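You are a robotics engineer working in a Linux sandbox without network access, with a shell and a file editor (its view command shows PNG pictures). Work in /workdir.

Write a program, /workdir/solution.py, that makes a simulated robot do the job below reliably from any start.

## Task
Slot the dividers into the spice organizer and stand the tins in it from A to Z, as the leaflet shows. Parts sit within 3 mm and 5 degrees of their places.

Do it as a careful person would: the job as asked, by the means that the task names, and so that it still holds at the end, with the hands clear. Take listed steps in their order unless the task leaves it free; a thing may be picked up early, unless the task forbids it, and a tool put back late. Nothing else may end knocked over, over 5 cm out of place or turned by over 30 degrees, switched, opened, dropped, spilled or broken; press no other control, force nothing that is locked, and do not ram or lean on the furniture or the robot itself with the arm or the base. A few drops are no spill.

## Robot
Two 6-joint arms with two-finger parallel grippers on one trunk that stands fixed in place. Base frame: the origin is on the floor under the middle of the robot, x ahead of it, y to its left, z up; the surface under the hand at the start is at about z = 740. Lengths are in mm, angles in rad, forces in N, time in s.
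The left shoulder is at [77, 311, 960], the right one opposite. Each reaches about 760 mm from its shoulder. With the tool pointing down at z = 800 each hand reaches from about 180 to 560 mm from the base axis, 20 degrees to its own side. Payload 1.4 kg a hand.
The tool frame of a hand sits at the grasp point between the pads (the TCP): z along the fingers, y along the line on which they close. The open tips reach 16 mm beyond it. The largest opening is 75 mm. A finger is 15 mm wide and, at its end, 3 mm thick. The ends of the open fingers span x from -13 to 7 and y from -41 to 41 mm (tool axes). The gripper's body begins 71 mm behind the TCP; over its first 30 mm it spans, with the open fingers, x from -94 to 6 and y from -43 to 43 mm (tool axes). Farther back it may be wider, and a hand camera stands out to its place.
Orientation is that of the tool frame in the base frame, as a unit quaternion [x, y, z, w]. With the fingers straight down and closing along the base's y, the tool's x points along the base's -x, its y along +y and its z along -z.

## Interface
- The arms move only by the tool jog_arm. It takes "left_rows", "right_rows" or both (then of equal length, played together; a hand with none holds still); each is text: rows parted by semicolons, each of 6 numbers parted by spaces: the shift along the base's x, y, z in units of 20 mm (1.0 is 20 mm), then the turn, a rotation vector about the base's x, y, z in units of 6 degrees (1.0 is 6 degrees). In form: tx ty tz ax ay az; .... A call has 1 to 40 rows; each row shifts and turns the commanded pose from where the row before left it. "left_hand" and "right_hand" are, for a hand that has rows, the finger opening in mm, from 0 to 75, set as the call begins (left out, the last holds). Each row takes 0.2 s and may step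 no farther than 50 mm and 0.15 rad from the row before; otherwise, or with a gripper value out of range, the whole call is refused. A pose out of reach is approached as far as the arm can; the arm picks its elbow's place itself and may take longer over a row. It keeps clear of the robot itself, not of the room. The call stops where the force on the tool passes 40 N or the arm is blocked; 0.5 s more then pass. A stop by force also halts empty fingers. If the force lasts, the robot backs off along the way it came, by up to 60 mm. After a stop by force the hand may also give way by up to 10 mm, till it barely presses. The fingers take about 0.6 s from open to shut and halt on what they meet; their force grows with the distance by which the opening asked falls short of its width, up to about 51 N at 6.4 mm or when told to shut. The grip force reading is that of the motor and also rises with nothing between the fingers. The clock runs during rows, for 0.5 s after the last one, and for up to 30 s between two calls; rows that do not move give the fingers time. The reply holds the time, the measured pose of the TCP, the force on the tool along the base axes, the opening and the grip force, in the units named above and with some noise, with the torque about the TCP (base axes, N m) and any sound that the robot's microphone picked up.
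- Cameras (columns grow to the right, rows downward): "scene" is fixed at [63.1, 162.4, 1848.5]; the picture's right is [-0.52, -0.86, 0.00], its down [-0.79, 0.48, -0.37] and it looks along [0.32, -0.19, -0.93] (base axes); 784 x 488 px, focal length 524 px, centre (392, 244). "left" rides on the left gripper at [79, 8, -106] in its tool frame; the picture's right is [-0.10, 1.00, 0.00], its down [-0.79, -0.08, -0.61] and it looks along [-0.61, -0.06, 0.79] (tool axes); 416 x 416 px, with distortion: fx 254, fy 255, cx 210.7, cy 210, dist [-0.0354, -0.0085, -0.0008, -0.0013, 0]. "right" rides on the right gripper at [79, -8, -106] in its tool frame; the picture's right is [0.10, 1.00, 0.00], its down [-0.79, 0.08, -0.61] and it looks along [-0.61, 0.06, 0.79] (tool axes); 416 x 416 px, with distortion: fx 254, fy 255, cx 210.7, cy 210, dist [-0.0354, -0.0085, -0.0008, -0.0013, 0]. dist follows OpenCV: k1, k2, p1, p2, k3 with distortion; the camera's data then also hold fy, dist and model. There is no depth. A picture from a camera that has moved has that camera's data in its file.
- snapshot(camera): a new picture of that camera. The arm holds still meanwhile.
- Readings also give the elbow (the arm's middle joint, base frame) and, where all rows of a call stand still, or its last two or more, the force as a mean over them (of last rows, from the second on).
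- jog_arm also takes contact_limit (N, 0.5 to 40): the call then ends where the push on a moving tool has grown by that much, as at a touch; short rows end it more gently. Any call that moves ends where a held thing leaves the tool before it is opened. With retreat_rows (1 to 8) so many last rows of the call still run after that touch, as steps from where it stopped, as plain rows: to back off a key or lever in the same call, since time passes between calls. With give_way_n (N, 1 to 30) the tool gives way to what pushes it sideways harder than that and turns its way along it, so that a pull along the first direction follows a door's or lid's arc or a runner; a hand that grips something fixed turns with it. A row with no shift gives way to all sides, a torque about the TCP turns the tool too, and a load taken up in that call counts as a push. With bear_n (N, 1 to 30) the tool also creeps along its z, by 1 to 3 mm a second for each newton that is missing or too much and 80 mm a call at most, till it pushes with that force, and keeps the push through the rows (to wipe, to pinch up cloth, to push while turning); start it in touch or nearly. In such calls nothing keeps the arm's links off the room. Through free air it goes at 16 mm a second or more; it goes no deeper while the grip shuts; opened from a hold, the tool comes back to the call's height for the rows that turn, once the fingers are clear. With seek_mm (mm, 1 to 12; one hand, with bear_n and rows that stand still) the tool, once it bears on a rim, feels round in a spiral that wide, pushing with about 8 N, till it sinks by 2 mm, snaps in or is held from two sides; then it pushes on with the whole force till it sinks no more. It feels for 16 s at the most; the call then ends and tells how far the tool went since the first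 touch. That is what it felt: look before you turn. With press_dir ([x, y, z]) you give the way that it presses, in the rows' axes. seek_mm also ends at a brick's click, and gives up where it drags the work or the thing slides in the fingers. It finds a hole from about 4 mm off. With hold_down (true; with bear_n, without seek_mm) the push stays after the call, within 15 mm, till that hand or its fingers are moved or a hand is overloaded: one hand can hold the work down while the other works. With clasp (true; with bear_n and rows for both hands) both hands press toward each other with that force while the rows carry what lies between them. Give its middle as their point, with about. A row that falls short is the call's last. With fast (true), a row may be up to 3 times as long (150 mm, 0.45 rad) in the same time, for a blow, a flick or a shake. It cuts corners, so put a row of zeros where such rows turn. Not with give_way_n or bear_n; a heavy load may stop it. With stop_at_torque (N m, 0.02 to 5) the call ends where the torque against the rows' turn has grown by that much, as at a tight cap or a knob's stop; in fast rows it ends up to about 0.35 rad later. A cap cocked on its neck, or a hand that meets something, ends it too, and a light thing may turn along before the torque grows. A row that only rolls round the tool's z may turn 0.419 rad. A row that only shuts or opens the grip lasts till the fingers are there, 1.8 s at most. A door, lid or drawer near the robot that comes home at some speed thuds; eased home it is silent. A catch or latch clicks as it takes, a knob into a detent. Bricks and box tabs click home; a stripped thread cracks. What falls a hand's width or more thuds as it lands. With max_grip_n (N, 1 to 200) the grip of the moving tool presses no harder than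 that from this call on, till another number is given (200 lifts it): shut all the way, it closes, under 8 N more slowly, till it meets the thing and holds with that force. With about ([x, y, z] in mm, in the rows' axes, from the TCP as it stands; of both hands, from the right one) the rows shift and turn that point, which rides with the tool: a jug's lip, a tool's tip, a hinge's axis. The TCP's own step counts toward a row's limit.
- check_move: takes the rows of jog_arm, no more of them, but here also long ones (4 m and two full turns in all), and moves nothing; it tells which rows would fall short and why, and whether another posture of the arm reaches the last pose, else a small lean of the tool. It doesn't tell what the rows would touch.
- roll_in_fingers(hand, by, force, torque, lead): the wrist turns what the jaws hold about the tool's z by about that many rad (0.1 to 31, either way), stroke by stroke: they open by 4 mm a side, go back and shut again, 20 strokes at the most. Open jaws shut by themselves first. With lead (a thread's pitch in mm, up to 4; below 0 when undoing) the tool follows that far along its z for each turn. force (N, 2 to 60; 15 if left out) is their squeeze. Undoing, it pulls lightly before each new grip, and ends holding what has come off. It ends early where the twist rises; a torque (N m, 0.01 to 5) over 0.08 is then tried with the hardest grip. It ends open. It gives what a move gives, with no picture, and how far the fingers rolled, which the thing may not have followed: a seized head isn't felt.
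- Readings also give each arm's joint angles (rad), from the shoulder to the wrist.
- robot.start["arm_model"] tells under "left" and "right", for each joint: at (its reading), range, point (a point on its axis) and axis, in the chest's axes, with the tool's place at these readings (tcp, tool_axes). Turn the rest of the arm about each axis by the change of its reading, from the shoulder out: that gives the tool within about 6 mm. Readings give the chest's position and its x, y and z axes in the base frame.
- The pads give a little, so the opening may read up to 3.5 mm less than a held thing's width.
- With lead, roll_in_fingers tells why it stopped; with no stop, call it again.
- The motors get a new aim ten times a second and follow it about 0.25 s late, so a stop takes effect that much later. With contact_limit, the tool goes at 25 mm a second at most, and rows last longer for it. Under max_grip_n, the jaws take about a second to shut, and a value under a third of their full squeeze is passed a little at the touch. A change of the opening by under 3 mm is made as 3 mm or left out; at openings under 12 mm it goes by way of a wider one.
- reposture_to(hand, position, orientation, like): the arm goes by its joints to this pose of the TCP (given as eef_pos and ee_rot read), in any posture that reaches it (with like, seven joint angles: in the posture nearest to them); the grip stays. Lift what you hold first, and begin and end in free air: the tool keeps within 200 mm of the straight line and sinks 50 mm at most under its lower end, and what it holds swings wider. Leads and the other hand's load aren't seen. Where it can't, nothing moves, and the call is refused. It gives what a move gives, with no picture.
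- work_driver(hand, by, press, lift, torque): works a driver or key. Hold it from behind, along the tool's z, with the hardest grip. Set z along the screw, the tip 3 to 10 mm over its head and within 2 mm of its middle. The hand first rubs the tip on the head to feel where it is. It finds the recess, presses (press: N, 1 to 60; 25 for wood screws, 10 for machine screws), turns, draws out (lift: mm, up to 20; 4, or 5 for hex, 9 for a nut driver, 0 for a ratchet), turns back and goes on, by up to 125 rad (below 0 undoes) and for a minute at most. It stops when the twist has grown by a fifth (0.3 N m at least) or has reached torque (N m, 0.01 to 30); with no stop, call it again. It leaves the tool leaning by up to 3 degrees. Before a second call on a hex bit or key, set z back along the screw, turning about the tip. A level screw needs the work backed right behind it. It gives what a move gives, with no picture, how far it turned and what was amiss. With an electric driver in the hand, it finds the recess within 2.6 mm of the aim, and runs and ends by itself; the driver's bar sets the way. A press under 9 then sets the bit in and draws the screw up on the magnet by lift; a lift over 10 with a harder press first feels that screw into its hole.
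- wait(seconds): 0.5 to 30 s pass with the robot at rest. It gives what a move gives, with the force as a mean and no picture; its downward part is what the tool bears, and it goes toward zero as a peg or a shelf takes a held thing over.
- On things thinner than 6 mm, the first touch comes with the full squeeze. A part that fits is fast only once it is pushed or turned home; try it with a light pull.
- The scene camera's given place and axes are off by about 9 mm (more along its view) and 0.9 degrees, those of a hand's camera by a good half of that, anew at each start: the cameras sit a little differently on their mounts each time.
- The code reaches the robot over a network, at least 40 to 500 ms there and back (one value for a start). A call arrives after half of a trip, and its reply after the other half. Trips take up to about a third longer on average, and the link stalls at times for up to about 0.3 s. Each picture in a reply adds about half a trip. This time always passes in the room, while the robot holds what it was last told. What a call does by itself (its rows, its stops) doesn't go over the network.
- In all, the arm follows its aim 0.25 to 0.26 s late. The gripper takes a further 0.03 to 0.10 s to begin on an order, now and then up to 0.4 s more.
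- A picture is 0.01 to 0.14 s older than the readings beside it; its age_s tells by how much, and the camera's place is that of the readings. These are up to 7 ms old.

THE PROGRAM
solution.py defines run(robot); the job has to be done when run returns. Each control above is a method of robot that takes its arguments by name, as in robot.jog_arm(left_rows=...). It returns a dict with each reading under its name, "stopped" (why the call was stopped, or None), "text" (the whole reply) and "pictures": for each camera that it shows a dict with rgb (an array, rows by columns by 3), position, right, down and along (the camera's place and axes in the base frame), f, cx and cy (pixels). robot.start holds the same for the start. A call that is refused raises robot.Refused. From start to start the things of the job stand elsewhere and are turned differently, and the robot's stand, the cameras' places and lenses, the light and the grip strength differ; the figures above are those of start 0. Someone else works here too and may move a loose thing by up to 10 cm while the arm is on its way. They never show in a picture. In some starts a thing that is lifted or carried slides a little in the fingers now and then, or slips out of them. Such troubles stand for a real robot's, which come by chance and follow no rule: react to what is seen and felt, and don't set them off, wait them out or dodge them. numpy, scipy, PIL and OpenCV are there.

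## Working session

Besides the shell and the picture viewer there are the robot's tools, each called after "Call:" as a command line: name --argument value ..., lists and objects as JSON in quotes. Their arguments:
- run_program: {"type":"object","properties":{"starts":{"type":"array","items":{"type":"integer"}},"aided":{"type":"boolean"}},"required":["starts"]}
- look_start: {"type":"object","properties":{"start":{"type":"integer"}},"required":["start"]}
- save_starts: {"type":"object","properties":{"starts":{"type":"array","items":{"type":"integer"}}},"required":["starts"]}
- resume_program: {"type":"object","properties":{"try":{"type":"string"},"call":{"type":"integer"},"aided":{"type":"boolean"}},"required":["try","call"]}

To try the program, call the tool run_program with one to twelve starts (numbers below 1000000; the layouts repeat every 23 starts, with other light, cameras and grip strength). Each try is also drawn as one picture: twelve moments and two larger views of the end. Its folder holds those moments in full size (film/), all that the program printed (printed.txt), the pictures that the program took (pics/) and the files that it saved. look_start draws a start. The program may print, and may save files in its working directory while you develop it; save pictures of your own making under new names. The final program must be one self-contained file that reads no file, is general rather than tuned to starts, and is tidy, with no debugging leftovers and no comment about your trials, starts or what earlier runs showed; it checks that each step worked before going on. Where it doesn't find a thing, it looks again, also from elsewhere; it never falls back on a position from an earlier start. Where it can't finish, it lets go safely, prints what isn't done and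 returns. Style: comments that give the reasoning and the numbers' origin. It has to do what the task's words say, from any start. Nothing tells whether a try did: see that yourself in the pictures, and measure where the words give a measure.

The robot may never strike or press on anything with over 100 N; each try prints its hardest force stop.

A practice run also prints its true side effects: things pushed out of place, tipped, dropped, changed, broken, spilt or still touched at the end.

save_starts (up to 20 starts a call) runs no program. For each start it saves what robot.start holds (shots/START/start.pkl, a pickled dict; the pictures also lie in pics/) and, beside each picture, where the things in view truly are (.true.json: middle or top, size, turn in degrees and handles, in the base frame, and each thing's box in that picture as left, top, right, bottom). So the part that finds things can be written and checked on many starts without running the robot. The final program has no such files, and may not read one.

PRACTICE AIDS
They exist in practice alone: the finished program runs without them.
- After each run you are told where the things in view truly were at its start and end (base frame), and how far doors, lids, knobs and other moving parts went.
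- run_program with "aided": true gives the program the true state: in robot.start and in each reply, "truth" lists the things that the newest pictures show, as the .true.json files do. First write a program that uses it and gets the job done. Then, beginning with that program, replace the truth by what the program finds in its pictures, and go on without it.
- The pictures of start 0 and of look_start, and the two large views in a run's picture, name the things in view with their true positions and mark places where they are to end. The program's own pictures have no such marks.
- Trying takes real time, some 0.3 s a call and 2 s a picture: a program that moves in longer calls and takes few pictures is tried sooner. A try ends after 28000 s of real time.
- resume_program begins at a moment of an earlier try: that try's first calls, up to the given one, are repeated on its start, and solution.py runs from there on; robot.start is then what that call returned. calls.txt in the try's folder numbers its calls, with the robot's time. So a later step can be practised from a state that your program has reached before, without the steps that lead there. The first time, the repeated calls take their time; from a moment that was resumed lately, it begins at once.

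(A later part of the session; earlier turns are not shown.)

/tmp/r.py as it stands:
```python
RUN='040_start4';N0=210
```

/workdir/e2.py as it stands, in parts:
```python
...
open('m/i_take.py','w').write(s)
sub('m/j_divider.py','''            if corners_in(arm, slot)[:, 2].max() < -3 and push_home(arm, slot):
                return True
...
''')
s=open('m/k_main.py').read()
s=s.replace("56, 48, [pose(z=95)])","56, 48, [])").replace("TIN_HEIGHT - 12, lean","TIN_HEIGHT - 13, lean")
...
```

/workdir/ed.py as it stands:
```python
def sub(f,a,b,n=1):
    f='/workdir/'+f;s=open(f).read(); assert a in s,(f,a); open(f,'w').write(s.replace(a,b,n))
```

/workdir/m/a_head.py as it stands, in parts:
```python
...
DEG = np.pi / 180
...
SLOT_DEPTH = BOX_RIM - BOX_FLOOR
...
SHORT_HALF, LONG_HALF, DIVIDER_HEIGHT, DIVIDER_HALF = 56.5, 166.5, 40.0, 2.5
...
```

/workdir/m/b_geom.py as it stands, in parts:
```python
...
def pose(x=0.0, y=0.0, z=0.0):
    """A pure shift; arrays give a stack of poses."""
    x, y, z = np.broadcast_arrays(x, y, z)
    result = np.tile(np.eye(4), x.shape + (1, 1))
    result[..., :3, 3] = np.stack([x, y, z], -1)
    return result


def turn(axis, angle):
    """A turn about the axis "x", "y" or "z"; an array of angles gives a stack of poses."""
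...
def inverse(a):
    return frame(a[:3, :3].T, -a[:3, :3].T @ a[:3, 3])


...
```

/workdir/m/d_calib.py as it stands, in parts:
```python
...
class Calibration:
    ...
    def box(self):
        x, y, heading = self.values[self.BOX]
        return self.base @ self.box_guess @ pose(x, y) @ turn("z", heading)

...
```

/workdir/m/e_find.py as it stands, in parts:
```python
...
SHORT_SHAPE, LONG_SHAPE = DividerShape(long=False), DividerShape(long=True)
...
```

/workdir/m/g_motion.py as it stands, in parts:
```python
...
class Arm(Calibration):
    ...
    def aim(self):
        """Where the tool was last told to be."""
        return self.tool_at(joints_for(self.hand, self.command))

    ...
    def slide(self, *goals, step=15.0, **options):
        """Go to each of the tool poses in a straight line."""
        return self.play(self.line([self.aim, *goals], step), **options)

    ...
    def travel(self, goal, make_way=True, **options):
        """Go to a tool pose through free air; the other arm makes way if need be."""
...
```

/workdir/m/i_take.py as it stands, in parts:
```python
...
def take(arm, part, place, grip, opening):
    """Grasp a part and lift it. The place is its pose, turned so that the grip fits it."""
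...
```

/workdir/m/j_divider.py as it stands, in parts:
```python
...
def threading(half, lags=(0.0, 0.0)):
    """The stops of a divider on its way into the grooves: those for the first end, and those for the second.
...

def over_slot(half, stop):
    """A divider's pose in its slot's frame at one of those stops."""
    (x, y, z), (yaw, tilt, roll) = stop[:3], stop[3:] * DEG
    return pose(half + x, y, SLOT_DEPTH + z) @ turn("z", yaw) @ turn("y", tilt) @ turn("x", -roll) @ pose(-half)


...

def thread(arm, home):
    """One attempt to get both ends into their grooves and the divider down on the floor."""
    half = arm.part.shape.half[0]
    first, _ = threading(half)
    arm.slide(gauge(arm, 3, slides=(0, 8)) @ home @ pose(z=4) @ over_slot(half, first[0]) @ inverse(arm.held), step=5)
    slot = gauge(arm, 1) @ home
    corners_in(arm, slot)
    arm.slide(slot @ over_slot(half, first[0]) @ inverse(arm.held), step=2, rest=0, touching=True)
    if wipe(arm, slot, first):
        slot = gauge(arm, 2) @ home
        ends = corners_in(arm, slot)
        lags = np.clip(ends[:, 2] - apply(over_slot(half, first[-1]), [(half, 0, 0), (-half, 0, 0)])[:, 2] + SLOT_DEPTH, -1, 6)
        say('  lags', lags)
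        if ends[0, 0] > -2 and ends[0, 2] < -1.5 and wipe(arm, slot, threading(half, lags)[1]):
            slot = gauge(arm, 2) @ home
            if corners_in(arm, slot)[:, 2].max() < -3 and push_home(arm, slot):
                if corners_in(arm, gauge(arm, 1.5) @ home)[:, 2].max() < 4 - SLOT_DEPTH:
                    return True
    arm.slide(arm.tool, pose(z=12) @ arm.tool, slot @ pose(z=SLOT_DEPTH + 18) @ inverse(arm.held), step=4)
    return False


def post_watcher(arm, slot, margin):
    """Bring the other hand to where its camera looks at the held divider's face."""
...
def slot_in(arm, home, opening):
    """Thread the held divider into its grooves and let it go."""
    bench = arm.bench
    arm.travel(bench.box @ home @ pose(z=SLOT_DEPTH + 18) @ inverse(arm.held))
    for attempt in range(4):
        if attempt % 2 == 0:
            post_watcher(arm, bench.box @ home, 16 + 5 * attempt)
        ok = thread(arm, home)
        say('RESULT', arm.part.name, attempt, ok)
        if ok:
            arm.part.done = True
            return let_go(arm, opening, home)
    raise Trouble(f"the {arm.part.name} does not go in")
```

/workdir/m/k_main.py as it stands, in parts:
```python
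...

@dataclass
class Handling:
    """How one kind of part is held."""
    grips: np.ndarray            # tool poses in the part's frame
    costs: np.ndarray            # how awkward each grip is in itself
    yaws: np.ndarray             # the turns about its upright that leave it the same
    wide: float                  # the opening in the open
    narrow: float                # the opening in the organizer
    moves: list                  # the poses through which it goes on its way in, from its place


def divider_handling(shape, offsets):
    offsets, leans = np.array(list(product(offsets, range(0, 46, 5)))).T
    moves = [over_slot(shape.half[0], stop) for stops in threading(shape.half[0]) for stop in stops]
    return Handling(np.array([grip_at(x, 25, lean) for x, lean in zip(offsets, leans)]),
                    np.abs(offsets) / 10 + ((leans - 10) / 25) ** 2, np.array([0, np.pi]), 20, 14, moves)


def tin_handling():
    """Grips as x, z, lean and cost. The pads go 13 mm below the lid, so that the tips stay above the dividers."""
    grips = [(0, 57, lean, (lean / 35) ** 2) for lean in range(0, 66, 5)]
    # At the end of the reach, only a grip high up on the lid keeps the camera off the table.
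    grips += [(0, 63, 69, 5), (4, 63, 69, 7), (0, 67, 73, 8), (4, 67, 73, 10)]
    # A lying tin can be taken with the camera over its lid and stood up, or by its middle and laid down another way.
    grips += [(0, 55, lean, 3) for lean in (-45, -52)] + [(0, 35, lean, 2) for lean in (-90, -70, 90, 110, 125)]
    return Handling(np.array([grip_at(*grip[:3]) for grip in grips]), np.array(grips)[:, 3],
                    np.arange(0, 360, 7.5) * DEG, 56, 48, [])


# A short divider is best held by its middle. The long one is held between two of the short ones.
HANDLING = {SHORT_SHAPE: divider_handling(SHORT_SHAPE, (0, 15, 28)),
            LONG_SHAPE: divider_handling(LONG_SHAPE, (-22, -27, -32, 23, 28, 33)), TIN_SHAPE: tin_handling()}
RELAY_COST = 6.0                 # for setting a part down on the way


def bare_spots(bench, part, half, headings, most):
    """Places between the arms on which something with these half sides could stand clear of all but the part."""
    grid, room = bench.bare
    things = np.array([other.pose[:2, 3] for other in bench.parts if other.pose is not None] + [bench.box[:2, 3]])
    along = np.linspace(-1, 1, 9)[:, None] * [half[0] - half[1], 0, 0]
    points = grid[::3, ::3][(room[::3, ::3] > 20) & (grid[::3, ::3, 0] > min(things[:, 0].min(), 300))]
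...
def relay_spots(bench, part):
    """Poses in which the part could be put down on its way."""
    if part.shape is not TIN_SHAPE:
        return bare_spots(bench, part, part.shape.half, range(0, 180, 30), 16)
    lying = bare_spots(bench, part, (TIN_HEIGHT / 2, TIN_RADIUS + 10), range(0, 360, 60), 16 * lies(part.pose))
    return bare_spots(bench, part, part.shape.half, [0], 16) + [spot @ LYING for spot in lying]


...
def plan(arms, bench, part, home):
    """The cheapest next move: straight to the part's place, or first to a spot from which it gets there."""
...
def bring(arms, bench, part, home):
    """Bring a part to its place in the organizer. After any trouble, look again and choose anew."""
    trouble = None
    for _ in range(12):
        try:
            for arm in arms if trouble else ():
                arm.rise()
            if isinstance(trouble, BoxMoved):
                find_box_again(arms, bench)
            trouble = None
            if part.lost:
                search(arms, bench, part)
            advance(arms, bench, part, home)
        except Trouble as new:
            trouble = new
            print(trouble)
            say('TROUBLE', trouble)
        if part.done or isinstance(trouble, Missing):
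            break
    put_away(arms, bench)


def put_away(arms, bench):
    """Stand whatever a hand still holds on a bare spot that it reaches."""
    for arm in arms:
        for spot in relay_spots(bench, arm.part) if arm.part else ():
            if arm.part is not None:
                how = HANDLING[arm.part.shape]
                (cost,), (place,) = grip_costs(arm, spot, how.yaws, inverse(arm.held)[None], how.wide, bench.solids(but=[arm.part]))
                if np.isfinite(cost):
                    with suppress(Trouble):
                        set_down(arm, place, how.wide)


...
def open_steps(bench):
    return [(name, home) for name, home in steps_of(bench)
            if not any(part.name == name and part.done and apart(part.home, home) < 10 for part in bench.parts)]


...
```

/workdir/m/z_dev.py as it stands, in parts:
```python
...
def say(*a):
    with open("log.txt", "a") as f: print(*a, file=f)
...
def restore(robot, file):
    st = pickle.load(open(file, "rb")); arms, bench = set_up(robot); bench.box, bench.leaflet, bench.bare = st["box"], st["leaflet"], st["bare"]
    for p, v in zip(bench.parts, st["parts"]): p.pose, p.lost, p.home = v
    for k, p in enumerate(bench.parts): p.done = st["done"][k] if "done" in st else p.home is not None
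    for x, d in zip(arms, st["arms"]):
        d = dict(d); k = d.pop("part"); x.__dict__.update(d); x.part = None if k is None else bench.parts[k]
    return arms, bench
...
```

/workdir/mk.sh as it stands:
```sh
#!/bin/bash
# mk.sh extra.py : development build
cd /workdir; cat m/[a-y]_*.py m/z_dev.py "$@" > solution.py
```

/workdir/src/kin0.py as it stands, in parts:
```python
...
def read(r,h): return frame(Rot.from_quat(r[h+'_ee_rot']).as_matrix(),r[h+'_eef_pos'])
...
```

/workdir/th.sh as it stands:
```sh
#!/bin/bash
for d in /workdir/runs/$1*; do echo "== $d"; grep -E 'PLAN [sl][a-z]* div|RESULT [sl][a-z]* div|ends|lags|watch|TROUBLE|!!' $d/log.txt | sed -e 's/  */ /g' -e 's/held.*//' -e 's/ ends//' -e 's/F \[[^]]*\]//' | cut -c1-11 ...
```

```bash
cd /workdir && cat x13.py; cat runs/041_start4/log.txt | sed 's/  */ /g' | cut -c1-170 | head -70; cat x8.py
```

```text
import glob
_wipe=wipe
def wipe(arm,slot,stops):
    ends = np.outer([1, -1], [arm.part.shape.half[0], 0, 0])
    for k in range(len(stops)-1):
        if not _wipe(arm,slot,stops[k:k+2]): return False
        seen = apply(inverse(slot) @ arm.tool @ arm.held, ends) - ends - [0, 0, SLOT_DEPTH]
        want = apply(over_slot(ends[0,0],stops[k+1]), ends) - ends - [0, 0, SLOT_DEPTH]
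        say('   stop',k+1,want.ravel().round(1),seen.ravel().round(1),(slot[:3, :3].T @ arm.force).round(1))
    return True
_threading=threading
SH=[0]
def threading(half,lags=(0,0)):
    a,b=_threading(half,lags);a[:3,0]+=SH[0];return a,b
def main(robot):
    robot.n=N0
    arms,bench=restore(robot,glob.glob(f'/workdir/runs/{RUN}*/cp{N0}.pkl')[0])
    name,home=open_steps(bench)[0]
    part=min([p for p in bench.parts if p.name==name],key=lambda part: (part.done, part.lost, part.lost or part.pose[0, 3]))
    move=plan(arms,bench,part,home);arm=move.arm
    take(arm,part,move.start,move.grip,20)
    home=inverse(bench.box)@move.goal
    arm.travel(bench.box @ home @ pose(z=SLOT_DEPTH + 18) @ inverse(arm.held))
    post_watcher(arm,bench.box@home,16)
    checkpoint(arms,'ready')
    for sh in (0,-2,-2,-4,-4):
        SH[0]=sh
        ok=thread(arm,home);say('RESULT',sh,ok)
        if ok: arm.slide(arm.tool,bench.box@home@pose(z=SLOT_DEPTH+18)@inverse(arm.held),step=4)
PLAN long divider right lean 10 x -22.0 cost 3.8 True [ 454.49 -501.28]
 fit DividerShape 0 0.59 153 [ 1.46 -0.62 -0.75 -0.92 -0.01 -0.19]
 filled 0.99
 fit DividerShape 1 0.46 112 [-1.67 -1.55 -0.03 0.35 -0.05 0.09]
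 filled 0.9505919683547247
 at grasp [ 1.22 0.11 -1.48 -0.19 -0.18 0.09]
watch -29 -9 45 320
CHECKPOINT 221 ready pic 2 t 430
 fit BoxShape 2 0.54 249 [ 2.61 0.37 -0.09 0.58 -0.11 0.19]
 fit BoxShape 3 0.38 239 [-4.17 -3.41 4.76 -0.16 0.43 -0.06]
 fit Partly 3 0.34 124 [ 0.13 0.07 -0.45 0. -0.72 0.01]
 fit Partly 3 0.34 126 [ 0.17 0.08 7.47 0. -0.73 0.01]
 filled 0.9923379080636161
 fit Partly 2 0.36 34 [ 0. -0.22 -0. -0.15 0. -0.03]
 fit BoxShape 4 0.52 242 [-1.19 -1.05 -0.25 0.68 -0.09 -0.27]
 fit BoxShape 5 0.39 221 [-2.93 -2.31 4.77 -0.13 0.42 0.22]
 fit Partly 5 0.41 160 [ 0.1 0.09 1.03 -0. 0.06 0.01]
 filled 0.9925925925925926
 fit Partly 4 0.38 35 [-0. 0.23 0. 0.05 -0. 0.01]
 ends [ -4.7 -4.3 6.7 -2.5 -28.4 36.8] F [ 1.47 -2.69 -0.73] held [-16.81 28.55] -10.5
 stop 1 [ -2.8 -4.5 -2.5 -0.7 -27.6 26.5] [ -2.4 -4.9 -1.5 -0.4 -28.3 27. ] [-0.2 -0.1 -0.1]
 stop 2 [ -2.8 10.5 -3. 0.3 -24.2 26. ] [ 0.1 3.2 -1.3 2.5 -25.9 25.9] [ 0.6 -1.9 0.3]
 stop 3 [ 1. 10.5 -4. 4.1 -24.2 25. ] [ 0.9 3.8 -4.6 3.8 -26.7 27.1] [-5.1 3.4 0.8]
 stop 4 [ 1. -12. -4. 3.8 -43.8 25. ] [ -0.7 -4.1 -5.9 3. -41.6 26.1] [-1.5 2.1 1.2]
 stop 5 [ 3. -1. -5. 4.6 -15.5 24. ] [ 4. 0.2 -5.7 5.7 -15.5 24.4] [ 1.3 -3. -0.8]
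 stop 6 [ 5. 0. -6. 5.2 -6. 3. ] [ 6.1 2.4 -5.7 6.4 -6.6 4.6] [ 2.2 -1.8 -0.6]
 fit BoxShape 6 0.55 240 [ 1.53 0.93 -0.46 0.67 -0.12 0.23]
 fit BoxShape 7 0.45 199 [-4.26 -3.41 4.68 -0.09 0.42 0.04]
 fit Partly 7 0.41 153 [ 0.77 0.09 0.61 0. -1.39 0.01]
 filled 0.9925925925925926
 fit Partly 6 0.4 37 [-0. 0.03 0. 0.02 -0. -0.01]
 ends [ 8.5 3. -0.7 8.6 -5.1 1.3] F [ 2.21 -1.76 -0.62] held [-16.9 28.35] -11.9
 lags [ 5.27 -1. ]
RESULT 0 False
 fit BoxShape 8 0.54 253 [-0.24 -0.18 0.29 0.55 -0.14 0.04]
 fit BoxShape 9 0.39 231 [-4.06 -3.2 4.8 -0.13 0.45 -0.03]
 fit Partly 9 0.3 113 [ 0.11 0.07 -0.18 0. -0.17 0. ]
 fit Partly 9 0.29 111 [ 0.14 0.08 7.66 0. -0.18 0. ]
 filled 0.9926470588235294
 fit Partly 8 0.35 33 [-0. 0.21 -0. -0.12 0. -0.04]
 fit BoxShape 10 0.51 237 [-1.42 -0.72 -0.05 0.62 -0.1 -0.27]
 fit BoxShape 11 0.39 228 [-2.61 -2.52 4.75 -0.09 0.46 0.22]
 fit Partly 11 0.44 170 [-0.04 0.11 0.45 -0. -0. 0.01]
 filled 0.9925925925925926
 fit Partly 10 0.39 37 [ 0. -0.31 0. 0.12 0. -0.05]
 ends [ -5.3 -5.4 8.3 -3.3 -27.8 37.1] F [ 0.53 -1.94 -0.32] held [-16.88 28.13] -12.1
 stop 1 [ -4.8 -4.5 -2.5 -2.7 -27.6 26.5] [ -5.4 -5. -0.9 -3.4 -27.4 27.4] [-0.1 -0.6 -0. ]
 stop 2 [ -4.8 10.5 -3. -1.7 -24.2 26. ] [ -6.4 11.7 -2.2 -3.1 -23.6 27.9] [-2.8 2.7 0.1]
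 stop 3 [ 1. 10.5 -4. 4.1 -24.2 25. ] [ -3.5 11.5 -5.1 0.2 -24.1 29.3] [-4.6 3.4 1.8]
 stop 4 [ 1. -12. -4. 3.8 -43.8 25. ] [ -5. 0.9 -6.1 -0.8 -39.2 28.1] [-1.2 3.5 1.8]
 stop 5 [ 3. -1. -5. 4.6 -15.5 24. ] [ 0.5 0.3 -7.1 2.7 -15.8 27.6] [ 0.5 -2.8 0.2]
 stop 6 [ 5. 0. -6. 5.2 -6. 3. ] [ 0.7 0.5 -9.3 1.3 -7. 8.4] [ 0.3 -2.1 -0. ]
 fit BoxShape 12 0.55 247 [-0.5 -0.2 -0.38 0.59 0.01 0.05]
 fit BoxShape 13 0.43 188 [-2.1 -2.5 4.78 -0.1 0.45 0.2 ]
 fit Partly 13 0.42 156 [ 0.13 0.07 -0.38 -0. -0.09 0.01]
 filled 0.9926470588235294
 fit Partly 12 0.42 40 [ 0. -0.31 0. -0.02 0. -0.08]
 ends [ 0.5 -0.3 -9.4 1. -7.1 8.3] F [ 0.34 -2.07 -0.02] held [-16.97 28.54] -12.2
 lags [-1. 5.35]
 stop 1 [ 5. 0. -6. 5.1 -6. -8.8] [-0. -0.8 -9.8 0.1 -7.1 -1.7] [ 3.7 -5.1 3.4]
 stop 2 [ 5. 0. -6. 5.2 12. -8.8] [ 1.9 -1.3 -7.9 2. 3.4 -4.4] [ 1.3 -4.8 1.5]
 stop 3 [ 3. 0. -7. 3. 2. -7.] [ 0.5 -0.6 -10. 0.5 0.6 -4.6] [ 1.6 -2.8 -1.2]
 stop 4 [ 1. 0. -9. 1. 0. -9.] [ -0. 0. -10.7 -0. -0.3 -6.7] [-3.4 4.6 -0.9]
 fit BoxShape 14 0.55 238 [ 1.43 0.86 -0.16 0.62 -0.09 0.17]
 fit BoxShape 15 0.47 183 [-3.45 -3.45 4.51 0.01 0.43 0.06]
 fit Partly 15 0.42 144 [-0.59 0.04 -0.06 -0.01 0.3 0. ]
 filled 0.9925925925925926
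 fit Partly 14 0.4 38 [ 0. -0.24 -0. -0.14 0. 0.02]
 ends [ 0.7 0.3 -11.6 0.8 0.7 -6.4] F [-3.39 4.62 -0.86] held [-16.53 28.51] -11.9
 depth 18 0 23.9 [-0.4 -0.3 0.8]
import glob
def main(robot):
    robot.n=N0
    arms,bench=restore(robot,glob.glob(f'/workdir/runs/{RUN}*/cp{N0}.pkl')[0])
    work(arms,bench)
    for a in arms: a.park()
```

```bash
cd /workdir && cat > /tmp/e.py <<'E'
import sys; sys.path.insert(0,'/workdir')
from ed import sub
s=open('m/j_divider.py').read()
a=s.index('def threading');b=s.index('def over_slot')
s=s[:a]+'''@dataclass
class Threading:
    """The stops of a divider on its way into the grooves: those for the first end, and those for the second.

    The grooves leave 0.3 mm of play, less than the arm can aim. But it gives way by 1 to 3 mm for each
    newton, so each end is pressed on the wall and wiped over its groove, at a slant so that one edge
    catches. A stop gives the first end's lower corner (x from the groove's back, y from its middle, z
    from the rim), then the divider's yaw, tilt and roll in degrees. A corner inside the wood means a push.
    """
    half: float
    start: float = -2.8          # where the first end comes down: just on the rim, or inside the wall
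    bearing: float = 5.0         # how hard it then bears on the groove's back

    def __post_init__(self):
        self.wide = 1 + (self.half - SHORT_HALF) / 220       # the farther from the wrist, the more an end lags
        self.degree = 2 * self.half * DEG                    # how far one degree moves the second end

    def first(self):
        x, wide, degree = self.start, self.wide, self.degree
        tilt = 6 * wide - 1                                  # the long divider has to clear the nearest short one
        return np.array([(x, -3 * wide, 3, 4, tilt, 7),      # hover beside the groove,
                         (x, -3 * wide, -2.5, 4, tilt, 7),   # come down
                         (x, 7 * wide, -3, 6, tilt, 7),      # and wipe across;
                         (1, 7 * wide, -4, 6, tilt, 3),      # if it is inside the wall, bear on that
                         (1, -8 * wide, -4, 5.5, tilt, 3),   # and wipe back;
                         (3, -5 * wide, -5, 2.5, tilt, 3),   # turn straight while the edge stays caught;
                         (4, 0, -5.5, 1.5, 5, 3),            # at the groove's back, the second end is over its lips
                         (self.bearing, 0, -6, 4 * wide / degree, 9 / degree, 3)])

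    def second(self, lags=(0.0, 0.0)):
        """Bearing on the groove's back lifts both ends by their lags. Landing lifts the first end by 2 mm more."""
        wide, degree = self.wide, self.degree
        near, far = -7 - lags[0], -2 - wide - lags[1]
        return np.array([self.first()[-1],
                         (self.bearing, 0, near, 4 * wide / degree, (far - near) / degree, 4),
                         (self.bearing, 0, near, -8 * wide / degree, (far - near) / degree, 4),
                         (3, 0, near - 1, -2 / degree, 0, 1),
                         (1, 0, near - 3, 0, 0, 0)])


def threadings(shape):
    """The ways to try, in turn. Landing on the rim would turn the long divider in the fingers, so that comes last."""
    starts = (-7.0, -2.8) if shape is LONG_SHAPE else (-2.8, -7.0)
    return [Threading(shape.half[0], start, bearing) for start in starts for bearing in (5.0, 7.0)]


'''+s[b:]
open('m/j_divider.py','w').write(s)
sub('m/j_divider.py','''def thread(arm, home):''','''def thread(arm, home, way):''')
sub('m/j_divider.py','''    half = arm.part.shape.half[0]
    first, _ = threading(half)
''','''    half, first = way.half, way.first()
''')
sub('m/j_divider.py','threading(half, lags)[1]','way.second(lags)')
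sub('m/j_divider.py','''    for attempt in range(4):''','''    for attempt, way in enumerate(threadings(arm.part.shape)):''')
sub('m/j_divider.py','ok = thread(arm, home)','ok = thread(arm, home, way)')
sub('m/k_main.py','''    moves = [over_slot(shape.half[0], stop) for stops in threading(shape.half[0]) for stop in stops]
''','''    way = threadings(shape)[0]
    moves = [over_slot(way.half, stop) for stop in (*way.first(), *way.second())]
''')
E
python /tmp/e.py
cat > x13.py <<'E'
import glob
def main(robot):
    robot.n=N0
    arms,bench=restore(robot,glob.glob(f'/workdir/runs/{RUN}*/cp{N0}.pkl')[0])
    name,home=open_steps(bench)[0]
    part=min([p for p in bench.parts if p.name==name],key=lambda part: (part.done, part.lost, part.lost or part.pose[0, 3]))
    move=plan(arms,bench,part,home);arm=move.arm
    take(arm,part,move.start,move.grip,20)
    home=inverse(bench.box)@move.goal
    arm.travel(bench.box @ home @ pose(z=SLOT_DEPTH + 18) @ inverse(arm.held))
    post_watcher(arm,bench.box@home,16)
    W=threadings(part.shape)
    for k in WAYS:
        ok=thread(arm,home,W[k]);say('RESULT long div',k,ok)
        if ok: arm.slide(arm.tool,bench.box@home@pose(z=SLOT_DEPTH+18)@inverse(arm.held),step=4)
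E
echo "RUN='040_start4';N0=210;WAYS=(0,0,1,0,1,0,2,3)" > /tmp/r.py; ./mk.sh /tmp/r.py x13.py
```

```text
(no output)
```

Call:
resume_program --try "040_start4" --call 210 --aided true

```text
start 4: the program ran to its end; ended at 658 s after 147 calls; force stops 0; side effects: spices long is still touched; picture: runs/043_start4/film.png
truly, at the start (base frame, mm): spice organizer middle [431.0, -103.0, 764.0], turned 81.0 degrees; short divider middle [320.0, -390.0, 764.0], turned -90.0 degrees; short divider middle [356.0, -390.0, 764.0], turned -90.0 degrees; short divider middle [392.0, -390.0, 764.0], turned -90.0 degrees; short divider middle [428.0, -390.0, 764.0], turned -90.0 degrees; short divider middle [464.0, -390.0, 764.0], turned -90.0 degrees; long divider middle [462.0, -498.0, 764.0], turned 0.0 degrees; anise tin middle [369.0, 284.0, 779.0], turned -118.0 degrees; basil tin middle [595.0, -92.0, 775.0], turned -18.0 degrees; chili tin middle [548.0, -333.0, 779.0], turned -135.0 degrees; dill tin middle [503.0, 240.0, 779.0], turned 123.0 degrees; fennel tin middle [583.0, -567.0, 775.0], turned 173.0 degrees; ginger tin middle [356.0, 407.0, 775.0], turned 148.0 degrees; mace tin middle [289.0, -130.0, 775.0], turned -152.0 degrees; nutmeg tin middle [504.0, -651.0, 775.0], turned -77.0 degrees; oregano tin middle [430.0, 143.0, 779.0], turned 26.0 degrees
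truly, at the end (base frame, mm): spice organizer middle [431.0, -104.0, 764.0], turned 80.0 degrees; short divider middle [449.0, 5.0, 769.0], turned -10.0 degrees; short divider middle [440.0, -50.0, 769.0], turned -10.0 degrees; short divider middle [431.0, -104.0, 769.0], turned -10.0 degrees; short divider middle [422.0, -158.0, 769.0], turned -10.0 degrees; short divider middle [412.0, -212.0, 769.0], turned -10.0 degrees; long divider middle [431.0, -103.0, 828.0], turned 81.0 degrees; anise tin middle [369.0, 284.0, 779.0], turned -118.0 degrees; basil tin middle [595.0, -92.0, 775.0], turned -18.0 degrees; chili tin middle [548.0, -333.0, 779.0], turned -135.0 degrees; dill tin middle [503.0, 240.0, 779.0], turned 123.0 degrees; fennel tin middle [583.0, -567.0, 775.0], turned 173.0 degrees; ginger tin middle [356.0, 407.0, 775.0], turned 148.0 degrees; mace tin middle [289.0, -130.0, 775.0], turned -152.0 degrees; nutmeg tin middle [504.0, -651.0, 775.0], turned -77.0 degrees; oregano tin middle [430.0, 143.0, 779.0], turned 26.0 degrees
```

```bash
cd /workdir; ./th.sh 043
```

```text
== /workdir/runs/043_start4
 PLAN long divider right lean 10 x -22.0 cost 3.9 True [ 454.49 -501.28]
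 watch -29 -9 45 320
 [ -7.9 -4.4 6. -3.8 -27.9 52.2]   [ 0.6 -0.1 -9.3 1.2 -6.6 9.2]   lags [-1. 6.] [ 0.8 0.2 -11.8 0.8 0.4 -6.2]   [ -1.2 -0.6 -40.9 -1.2 -0.5 -40.7]   RESULT long div 0 True
 [ -6.3 -3.1 9. -2.4 -28. 52.8]   [ 0.5 -0.1 -7.3 1. -5.3 8.7]   lags [-1. 5.66] [ 0.7 0.4 -14.4 0.8 0.1 -6.5]   [ -0.9 0.2 -41.6 -0.9 -0.1 -40.6]   RESULT long div 0 True
 [ -8.3 -4.2 9.2 -4.2 -28.1 55. ]   [ 0.4 0.1 -10.2 1.1 -5.9 10.4]   lags [-1. 6.] [ 0.8 0.4 -12.2 0.8 0.9 -6.8]   [ -0.8 0.3 -40.8 -0.8 0.2 -39.5]   RESULT long div 1 True
 [ -5.6 -5. 9.1 -2. -28.6 51.9]   [ 0.4 0.1 -8.4 0.9 -4.9 10. ]   lags [-1. 6.] [ 0.6 0.5 -11.2 0.7 -0. -5.3]   [ -1.1 0.2 -41.4 -1.1 0.3 -39.8]   RESULT long div 0 True
 [ -7. -3.9 8. -3.3 -27.2 51.4]   [ 0.3 -0.1 -10. 1. -6.7 11.6]   lags [-1. 6.] [ 0.9 0.3 -9.5 0.9 -0.4 -6.6]   [ -1.3 0.1 -41.1 -1.3 0. -40.4]   RESULT long div 1 True
 [ -7.7 -3.4 7. -3.7 -27.5 52.6]   [ 0.5 0.2 -8.9 1.2 -6.4 11.4]   lags [-1. 6.] [ 0.7 0.5 -10.3 0.8 0.7 -5.3]   [ -1.3 -0. -41.5 -1.3 -0.6 -39.9]   RESULT long div 0 True
 [ -1.3 -2.9 11.1 2.4 -26.6 54.8]   [ 8.9 0.3 -0.5 8.9 -4.7 1.3]   lags [ 5.49 -1. ] RESULT long div 2 False
 [ -2.7 -5.4 8.4 0.9 -26.5 52.2]   [ 9.7 2. -0.5 9.8 -3.9 4.1]   lags [5.53 1.08] RESULT long div 3 False
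```

```bash
cd /workdir && for r in 03[0-9] 040; do for d in runs/${r}_*; do [ -f $d/log.txt ] && echo -n "$(basename $d): " && grep -E "^RESULT (short|long) div" $d/log.txt | awk '{printf "%s%s", ($2=="long"?"L":"s"), ($5=="True"?"+ ":"- ")}' && echo; done; done | grep -E '[+-]' | tail -30
```

```text
030_start0: s+ s+ s+ s+ s- s- s- s- s- s- s- s- s- s- s- s- s- s- s- s- s- s- s- 
031_start0: s+ L+ 
032_start0: s+ s+ s+ s+ s+ L- L- L- L+ 
032_start3: s+ 
032_start7: s- s+ s+ s+ s+ s+ L+ 
034_start1: s- s- s- s- s- s+ s+ s+ s+ s+ L- L+ 
034_start2: s- s- s- s- s- s- s- s- s- s- s- s- s+ s- s+ s+ s+ s+ L- L+ 
034_start3: s- s- s+ s- s- s- s- s- s- s- s- s- s- s- s- s- s- s- s- s- s- s- s- s- s- s- s- s- s- s- s- s- s- s- s+ s- s- s- s- s- s- s- s- s- s- s+ s+ s+ L- L+ 
040_start14: s- s- s- s- s+ s+ s+ s+ s+ L+ 
040_start18: s+ s+ s+ s+ s+ L+ 
040_start3: s+ s+ s+ s+ s+ L+ 
040_start4: s+ s+ s+ s+ s+ L- L- L- L- L- L- L- L- L- L- L- L- L- L- L+ 
040_start5: s+ s+ s+ s+ s+ L- L+ 
040_start6: s+ s+ s+ s+ s+ 
```

```bash
cd /workdir && ./th.sh 040_start14 | head -16; grep -E "CHECKPOINT" runs/040_start14/log.txt | head -4
```

```text
== /workdir/runs/040_start14
 PLAN short divider right lean 30 x 28.0 cost 7.3 True [ 346.24 -331.96]
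 watch -81 -91 45 307
 [ -1.6 -5.9 7.3 -0.9 -14.1 17.2]   [ 0.2 -0.3 -4.2 0.7 -4.7 6. ]   lags [1.8 2.98] [-4. 0.5 -5. -3.9 1.1 -0.8]   RESULT short divider 0 False
 [ -0.3 -3. 3.6 0.3 -11. 11.7]   [-0. 0.1 -4.8 0.6 -4.1 6.8]   lags [1.19 3.83] [-0.6 0.7 -4.6 -0.6 1.7 -2.2]   RESULT short divider 1 False
 watch -91 -91 45 307
 [-2.5 -2. 4.5 -1.9 -9.9 13.1]   [ 0.4 0.5 -4. 0.9 -3.3 5.9]   lags [1.96 2.87] [-4.1 0. -4.8 -4. 2.1 -1. ]   RESULT short divider 2 False
 [ -2. -2.7 4.8 -1.3 -11. 13.9]   [-1.9 -3.5 -0.6 -1.3 -7.1 10.4]   lags [5.41 6. ] RESULT short divider 3 False
 TROUBLE the short divider does not go in
 PLAN short divider right lean 30 x 28.0 cost 10.9 True [ 346.14 -331.22]
 watch -81 -91 45 307
 [ -2.9 -5.9 6.3 -2.3 -13.4 15.6]   [ 0.2 0. -4.3 0.8 -4.6 7.2]   lags [1.68 4.17] [ 0. 0.7 -8.4 0. 0.2 -8.1]   [ 0.1 0.8 -41.1 0.2 0.3 -39. ]   RESULT short divider 0 True
 PLAN short divider right lean 25 x 0.0 cost 1.9 True [ 382.44 -332.03]
 watch -91 -91 45 287
 [ -1.8 -5.5 6.5 -1.1 -13.2 16.7]   [ 0.4 -0.1 -4.4 1.1 -5.3 6.4]   lags [1.55 3.41] [-0.3 0.7 -8.4 -0.3 0.5 -8.7]   [ 0.9 -0. -40.5 0.9 -0.5 -40.2]   RESULT short divider 0 True
 PLAN short divider right lean 20 x 0.0 cost 1.3 True [ 418.6 -328.96]
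CHECKPOINT 54 short divider pic 26 t 103
CHECKPOINT 138 short divider pic 68 t 249
CHECKPOINT 168 short divider pic 80 t 297
CHECKPOINT 198 short divider pic 92 t 345
```

```bash
cd /workdir && cat > /tmp/e.py <<'E'
import sys; sys.path.insert(0,'/workdir')
from ed import sub
sub('m/k_main.py','''    """Stand whatever a hand still holds on a bare spot that it reaches."""
    for arm in arms:
        for spot in relay_spots(bench, arm.part) if arm.part else ():
''','''    """Stand whatever a hand still holds on a bare spot that it reaches, or else where it came from."""
    for arm in arms:
        for spot in relay_spots(bench, arm.part) + [arm.part.pose] if arm.part else ():
''')
sub('m/k_main.py','''    trouble = None
    for _ in range(12):''','''    trouble, told = None, set()
    for _ in range(12):''')
sub('m/k_main.py','''            trouble = new
            print(trouble)
''','''            trouble = new
            if str(trouble) not in told:
                told.add(str(trouble))
                print(trouble)
''')
E
python /tmp/e.py; ./mk.sh; (python t71.py 'range(23)' '(1,2)' > /tmp/t71.out 2>&1 &)
```

```text
(no output)
```

Call:
run_program --starts '[4,6,13,8,9,11]' --aided true

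```text
start 4: the program ran to its end; ended at 1129 s after 579 calls; force stops 0; side effects: none; picture: runs/044_start4/film.png
truly, at the start (base frame, mm): spice organizer middle [431.0, -103.0, 764.0], turned 81.0 degrees; short divider middle [320.0, -390.0, 764.0], turned -90.0 degrees; short divider middle [356.0, -390.0, 764.0], turned -90.0 degrees; short divider middle [392.0, -390.0, 764.0], turned -90.0 degrees; short divider middle [428.0, -390.0, 764.0], turned -90.0 degrees; short divider middle [464.0, -390.0, 764.0], turned -90.0 degrees; long divider middle [462.0, -498.0, 764.0], turned 0.0 degrees; anise tin middle [369.0, 284.0, 779.0], turned -118.0 degrees; basil tin middle [595.0, -92.0, 775.0], turned -18.0 degrees; chili tin middle [548.0, -333.0, 779.0], turned -135.0 degrees; dill tin middle [503.0, 240.0, 779.0], turned 123.0 degrees; fennel tin middle [583.0, -567.0, 775.0], turned 173.0 degrees; ginger tin middle [356.0, 407.0, 775.0], turned 148.0 degrees; mace tin middle [289.0, -130.0, 775.0], turned -152.0 degrees; nutmeg tin middle [504.0, -651.0, 775.0], turned -77.0 degrees; oregano tin middle [430.0, 143.0, 779.0], turned 26.0 degrees
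truly, at the end (base frame, mm): spice organizer middle [430.0, -103.0, 764.0], turned 80.0 degrees; short divider middle [449.0, 5.0, 769.0], turned -10.0 degrees; short divider middle [440.0, -49.0, 769.0], turned -10.0 degrees; short divider middle [430.0, -103.0, 769.0], turned -10.0 degrees; short divider middle [421.0, -158.0, 769.0], turned -10.0 degrees; short divider middle [411.0, -212.0, 769.0], turned -10.0 degrees; long divider middle [430.0, -104.0, 769.0], turned 80.0 degrees; anise tin middle [382.0, -234.0, 784.0], turned 156.0 degrees; basil tin middle [390.0, -180.0, 784.0], turned -74.0 degrees; chili tin middle [399.0, -126.0, 784.0], turned -100.0 degrees; dill tin middle [408.0, -73.0, 784.0], turned 75.0 degrees; fennel tin middle [417.0, -17.0, 784.0], turned -107.0 degrees; ginger tin middle [426.0, 36.0, 784.0], turned 63.0 degrees; mace tin middle [434.0, -245.0, 784.0], turned -139.0 degrees; nutmeg tin middle [445.0, -189.0, 784.0], turned -42.0 degrees; oregano tin middle [452.0, -135.0, 784.0], turned 9.0 degrees
the basil tin is not where it was
the turmeric tin is not where it was
All dividers and tins are in their places.

start 6: the program ran to its end; ended at 1078 s after 482 calls; force stops 0; side effects: none; picture: runs/044_start6/film.png
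truly, at the start (base frame, mm): spice organizer middle [347.0, -65.0, 764.0], turned -89.0 degrees; short divider middle [220.0, -390.0, 764.0], turned -90.0 degrees; short divider middle [256.0, -390.0, 764.0], turned -90.0 degrees; short divider middle [292.0, -390.0, 764.0], turned -90.0 degrees; short divider middle [328.0, -390.0, 764.0], turned -90.0 degrees; short divider middle [364.0, -390.0, 764.0], turned -90.0 degrees; long divider middle [362.0, -498.0, 764.0], turned 0.0 degrees; anise tin middle [477.0, 178.0, 779.0], turned -148.0 degrees; basil tin middle [516.0, -45.0, 775.0], turned 175.0 degrees; chili tin middle [480.0, -143.0, 775.0], turned 57.0 degrees; dill tin middle [362.0, 240.0, 779.0], turned -67.0 degrees; fennel tin middle [456.0, -238.0, 775.0], turned -172.0 degrees; ginger tin middle [330.0, 424.0, 775.0], turned -88.0 degrees; mace tin middle [276.0, 153.0, 779.0], turned -6.0 degrees; nutmeg tin middle [348.0, -604.0, 775.0], turned 151.0 degrees; oregano tin middle [227.0, 307.0, 779.0], turned 114.0 degrees
truly, at the end (base frame, mm): spice organizer middle [347.0, -65.0, 764.0], turned -89.0 degrees; short divider middle [345.0, 45.0, 769.0], turned 1.0 degrees; short divider middle [346.0, -10.0, 769.0], turned 1.0 degrees; short divider middle [347.0, -65.0, 769.0], turned 1.0 degrees; short divider middle [348.0, -120.0, 769.0], turned 1.0 degrees; short divider middle [348.0, -175.0, 769.0], turned 1.0 degrees; long divider middle [347.0, -65.0, 769.0], turned 91.0 degrees; anise tin middle [373.0, 73.0, 784.0], turned -177.0 degrees; basil tin middle [372.0, 18.0, 784.0], turned -169.0 degrees; chili tin middle [374.0, -36.0, 784.0], turned 88.0 degrees; dill tin middle [375.0, -92.0, 784.0], turned -104.0 degrees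; fennel tin middle [375.0, -146.0, 784.0], turned -110.0 degrees; ginger tin middle [376.0, -203.0, 784.0], turned -170.0 degrees; mace tin middle [318.0, 72.0, 784.0], turned 25.0 degrees; nutmeg tin middle [318.0, 18.0, 784.0], turned -119.0 degrees; oregano tin middle [317.0, -38.0, 784.0], turned 25.0 degrees
the sumac tin is not where it was
All dividers and tins are in their places.

start 13: the program ran to its end; ended at 1078 s after 576 calls; force stops 0; side effects: none; picture: runs/044_start13/film.png
truly, at the start (base frame, mm): spice organizer middle [419.0, 40.0, 764.0], turned -88.0 degrees; short divider middle [278.0, -357.0, 764.0], turned -81.0 degrees; short divider middle [313.0, -351.0, 764.0], turned -81.0 degrees; short divider middle [349.0, -346.0, 764.0], turned -81.0 degrees; short divider middle [384.0, -340.0, 764.0], turned -81.0 degrees; short divider middle [420.0, -334.0, 764.0], turned -81.0 degrees; long divider middle [435.0, -441.0, 764.0], turned 9.0 degrees; anise tin middle [540.0, 274.0, 779.0], turned 5.0 degrees; basil tin middle [298.0, 21.0, 775.0], turned -165.0 degrees; chili tin middle [302.0, -144.0, 775.0], turned 146.0 degrees; dill tin middle [388.0, 364.0, 779.0], turned -67.0 degrees; fennel tin middle [593.0, -119.0, 775.0], turned 123.0 degrees; ginger tin middle [310.0, 377.0, 779.0], turned 76.0 degrees; mace tin middle [229.0, 24.0, 775.0], turned 147.0 degrees; nutmeg tin middle [582.0, -46.0, 775.0], turned 14.0 degrees; oregano tin middle [265.0, 169.0, 775.0], turned 126.0 degrees
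truly, at the end (base frame, mm): spice organizer middle [418.0, 40.0, 764.0], turned -89.0 degrees; short divider middle [415.0, 150.0, 769.0], turned -179.0 degrees; short divider middle [417.0, 95.0, 769.0], turned 1.0 degrees; short divider middle [418.0, 40.0, 769.0], turned 1.0 degrees; short divider middle [420.0, -15.0, 769.0], turned 2.0 degrees; short divider middle [421.0, -70.0, 769.0], turned 1.0 degrees; long divider middle [418.0, 40.0, 769.0], turned 92.0 degrees; anise tin middle [442.0, 179.0, 784.0], turned -39.0 degrees; basil tin middle [445.0, 124.0, 784.0], turned -179.0 degrees; chili tin middle [445.0, 69.0, 784.0], turned 163.0 degrees; dill tin middle [446.0, 15.0, 784.0], turned -119.0 degrees; fennel tin middle [447.0, -42.0, 784.0], turned 153.0 degrees; ginger tin middle [449.0, -97.0, 784.0], turned -21.0 degrees; mace tin middle [388.0, 178.0, 784.0], turned 171.0 degrees; nutmeg tin middle [389.0, 122.0, 784.0], turned 15.0 degrees; oregano tin middle [389.0, 67.0, 784.0], turned 29.0 degrees
All dividers and tins are in their places.

start 8: the program ran to its end; ended at 1161 s after 555 calls; force stops 0; side effects: none; picture: runs/044_start8/film.png
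truly, at the start (base frame, mm): spice organizer middle [462.0, -90.0, 764.0], turned -90.0 degrees; short divider middle [323.0, -389.0, 764.0], turned -93.0 degrees; short divider middle [359.0, -391.0, 764.0], turned -93.0 degrees; short divider middle [395.0, -393.0, 764.0], turned -93.0 degrees; short divider middle [431.0, -395.0, 764.0], turned -93.0 degrees; short divider middle [467.0, -397.0, 764.0], turned -93.0 degrees; long divider middle [459.0, -504.0, 764.0], turned -3.0 degrees; anise tin middle [496.0, 165.0, 779.0], turned 134.0 degrees; basil tin middle [328.0, -171.0, 775.0], turned -149.0 degrees; chili tin middle [481.0, -592.0, 775.0], turned 120.0 degrees; dill tin middle [493.0, 237.0, 779.0], turned -91.0 degrees; fennel tin middle [581.0, -192.0, 775.0], turned -39.0 degrees; ginger tin middle [334.0, -11.0, 775.0], turned 119.0 degrees; mace tin middle [589.0, -115.0, 775.0], turned -123.0 degrees; nutmeg tin middle [525.0, -440.0, 779.0], turned -98.0 degrees; oregano tin middle [413.0, 309.0, 779.0], turned 19.0 degrees
truly, at the end (base frame, mm): spice organizer middle [462.0, -90.0, 764.0], turned -90.0 degrees; short divider middle [462.0, 20.0, 769.0], turned 0.0 degrees; short divider middle [462.0, -35.0, 769.0], turned 0.0 degrees; short divider middle [462.0, -90.0, 769.0], turned 0.0 degrees; short divider middle [462.0, -145.0, 769.0], turned 0.0 degrees; short divider middle [462.0, -200.0, 769.0], turned 0.0 degrees; long divider middle [462.0, -91.0, 769.0], turned 90.0 degrees; anise tin middle [491.0, 47.0, 784.0], turned 81.0 degrees; basil tin middle [490.0, -9.0, 784.0], turned -135.0 degrees; chili tin middle [489.0, -64.0, 784.0], turned -159.0 degrees; dill tin middle [490.0, -118.0, 784.0], turned -160.0 degrees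; fennel tin middle [490.0, -172.0, 784.0], turned -2.0 degrees; ginger tin middle [489.0, -228.0, 784.0], turned 134.0 degrees; mace tin middle [436.0, 47.0, 784.0], turned -92.0 degrees; nutmeg tin middle [435.0, -8.0, 784.0], turned -42.0 degrees; oregano tin middle [434.0, -63.0, 784.0], turned -34.0 degrees
All dividers and tins are in their places.

start 9: the program ran to its end; ended at 1254 s after 643 calls; force stops 0; side effects: none; picture: runs/044_start9/film.png
truly, at the start (base frame, mm): spice organizer middle [408.0, -95.0, 764.0], turned -92.0 degrees; short divider middle [263.0, -380.0, 764.0], turned -90.0 degrees; short divider middle [299.0, -380.0, 764.0], turned -90.0 degrees; short divider middle [335.0, -380.0, 764.0], turned -90.0 degrees; short divider middle [371.0, -380.0, 764.0], turned -90.0 degrees; short divider middle [407.0, -380.0, 764.0], turned -90.0 degrees; long divider middle [406.0, -488.0, 764.0], turned 0.0 degrees; anise tin middle [320.0, 304.0, 779.0], turned 28.0 degrees; basil tin middle [269.0, -25.0, 775.0], turned 107.0 degrees; chili tin middle [287.0, -251.0, 775.0], turned 10.0 degrees; dill tin middle [387.0, 283.0, 779.0], turned 35.0 degrees; fennel tin middle [533.0, -213.0, 775.0], turned -174.0 degrees; ginger tin middle [398.0, 418.0, 775.0], turned -64.0 degrees; mace tin middle [306.0, 235.0, 779.0], turned -74.0 degrees; nutmeg tin middle [527.0, -447.0, 779.0], turned -172.0 degrees; oregano tin middle [562.0, 70.0, 775.0], turned 33.0 degrees
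truly, at the end (base frame, mm): spice organizer middle [407.0, -95.0, 764.0], turned -92.0 degrees; short divider middle [411.0, 15.0, 769.0], turned -2.0 degrees; short divider middle [409.0, -40.0, 769.0], turned -2.0 degrees; short divider middle [407.0, -95.0, 769.0], turned -2.0 degrees; short divider middle [406.0, -150.0, 769.0], turned -2.0 degrees; short divider middle [404.0, -205.0, 769.0], turned -2.0 degrees; long divider middle [407.0, -95.0, 769.0], turned 88.0 degrees; anise tin middle [441.0, 41.0, 784.0], turned -7.0 degrees; basil tin middle [438.0, -13.0, 784.0], turned 98.0 degrees; chili tin middle [435.0, -69.0, 784.0], turned 52.0 degrees; dill tin middle [434.0, -122.0, 784.0], turned -28.0 degrees; fennel tin middle [432.0, -178.0, 784.0], turned -139.0 degrees; ginger tin middle [429.0, -233.0, 784.0], turned -156.0 degrees; mace tin middle [385.0, 44.0, 784.0], turned -99.0 degrees; nutmeg tin middle [383.0, -13.0, 784.0], turned -114.0 degrees; oregano tin middle [381.0, -65.0, 784.0], turned 2.0 degrees
the turmeric tin slipped out of the fingers
All dividers and tins are in their places.

start 11: the program ran to its end; ended at 1152 s after 575 calls; force stops 0; side effects: none; picture: runs/044_start11/film.png
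truly, at the start (base frame, mm): spice organizer middle [412.0, -190.0, 764.0], turned -90.0 degrees; short divider middle [263.0, -550.0, 764.0], turned -84.0 degrees; short divider middle [299.0, -546.0, 764.0], turned -84.0 degrees; short divider middle [335.0, -542.0, 764.0], turned -84.0 degrees; short divider middle [370.0, -538.0, 764.0], turned -84.0 degrees; short divider middle [406.0, -535.0, 764.0], turned -84.0 degrees; long divider middle [415.0, -642.0, 764.0], turned 6.0 degrees; anise tin middle [522.0, 140.0, 779.0], turned -106.0 degrees; basil tin middle [583.0, -61.0, 775.0], turned 162.0 degrees; chili tin middle [281.0, -244.0, 775.0], turned 140.0 degrees; dill tin middle [454.0, 153.0, 779.0], turned -94.0 degrees; fennel tin middle [540.0, -572.0, 779.0], turned -160.0 degrees; ginger tin middle [492.0, 70.0, 779.0], turned 173.0 degrees; mace tin middle [260.0, -143.0, 775.0], turned 148.0 degrees; nutmeg tin middle [558.0, -371.0, 775.0], turned -153.0 degrees; oregano tin middle [370.0, 310.0, 775.0], turned 96.0 degrees
truly, at the end (base frame, mm): spice organizer middle [412.0, -190.0, 764.0], turned -90.0 degrees; short divider middle [412.0, -79.0, 769.0], turned 0.0 degrees; short divider middle [412.0, -134.0, 769.0], turned 0.0 degrees; short divider middle [412.0, -189.0, 769.0], turned 0.0 degrees; short divider middle [412.0, -245.0, 769.0], turned 0.0 degrees; short divider middle [412.0, -300.0, 769.0], turned 0.0 degrees; long divider middle [412.0, -189.0, 769.0], turned 90.0 degrees; anise tin middle [439.0, -51.0, 784.0], turned -121.0 degrees; basil tin middle [441.0, -108.0, 784.0], turned 177.0 degrees; chili tin middle [440.0, -162.0, 784.0], turned -168.0 degrees; dill tin middle [440.0, -218.0, 784.0], turned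 -95.0 degrees; fennel tin middle [440.0, -273.0, 784.0], turned -84.0 degrees; ginger tin middle [440.0, -327.0, 784.0], turned 178.0 degrees; mace tin middle [385.0, -51.0, 784.0], turned 118.0 degrees; nutmeg tin middle [383.0, -107.0, 784.0], turned -101.0 degrees; oregano tin middle [383.0, -161.0, 784.0], turned 43.0 degrees
All dividers and tins are in their places.
```

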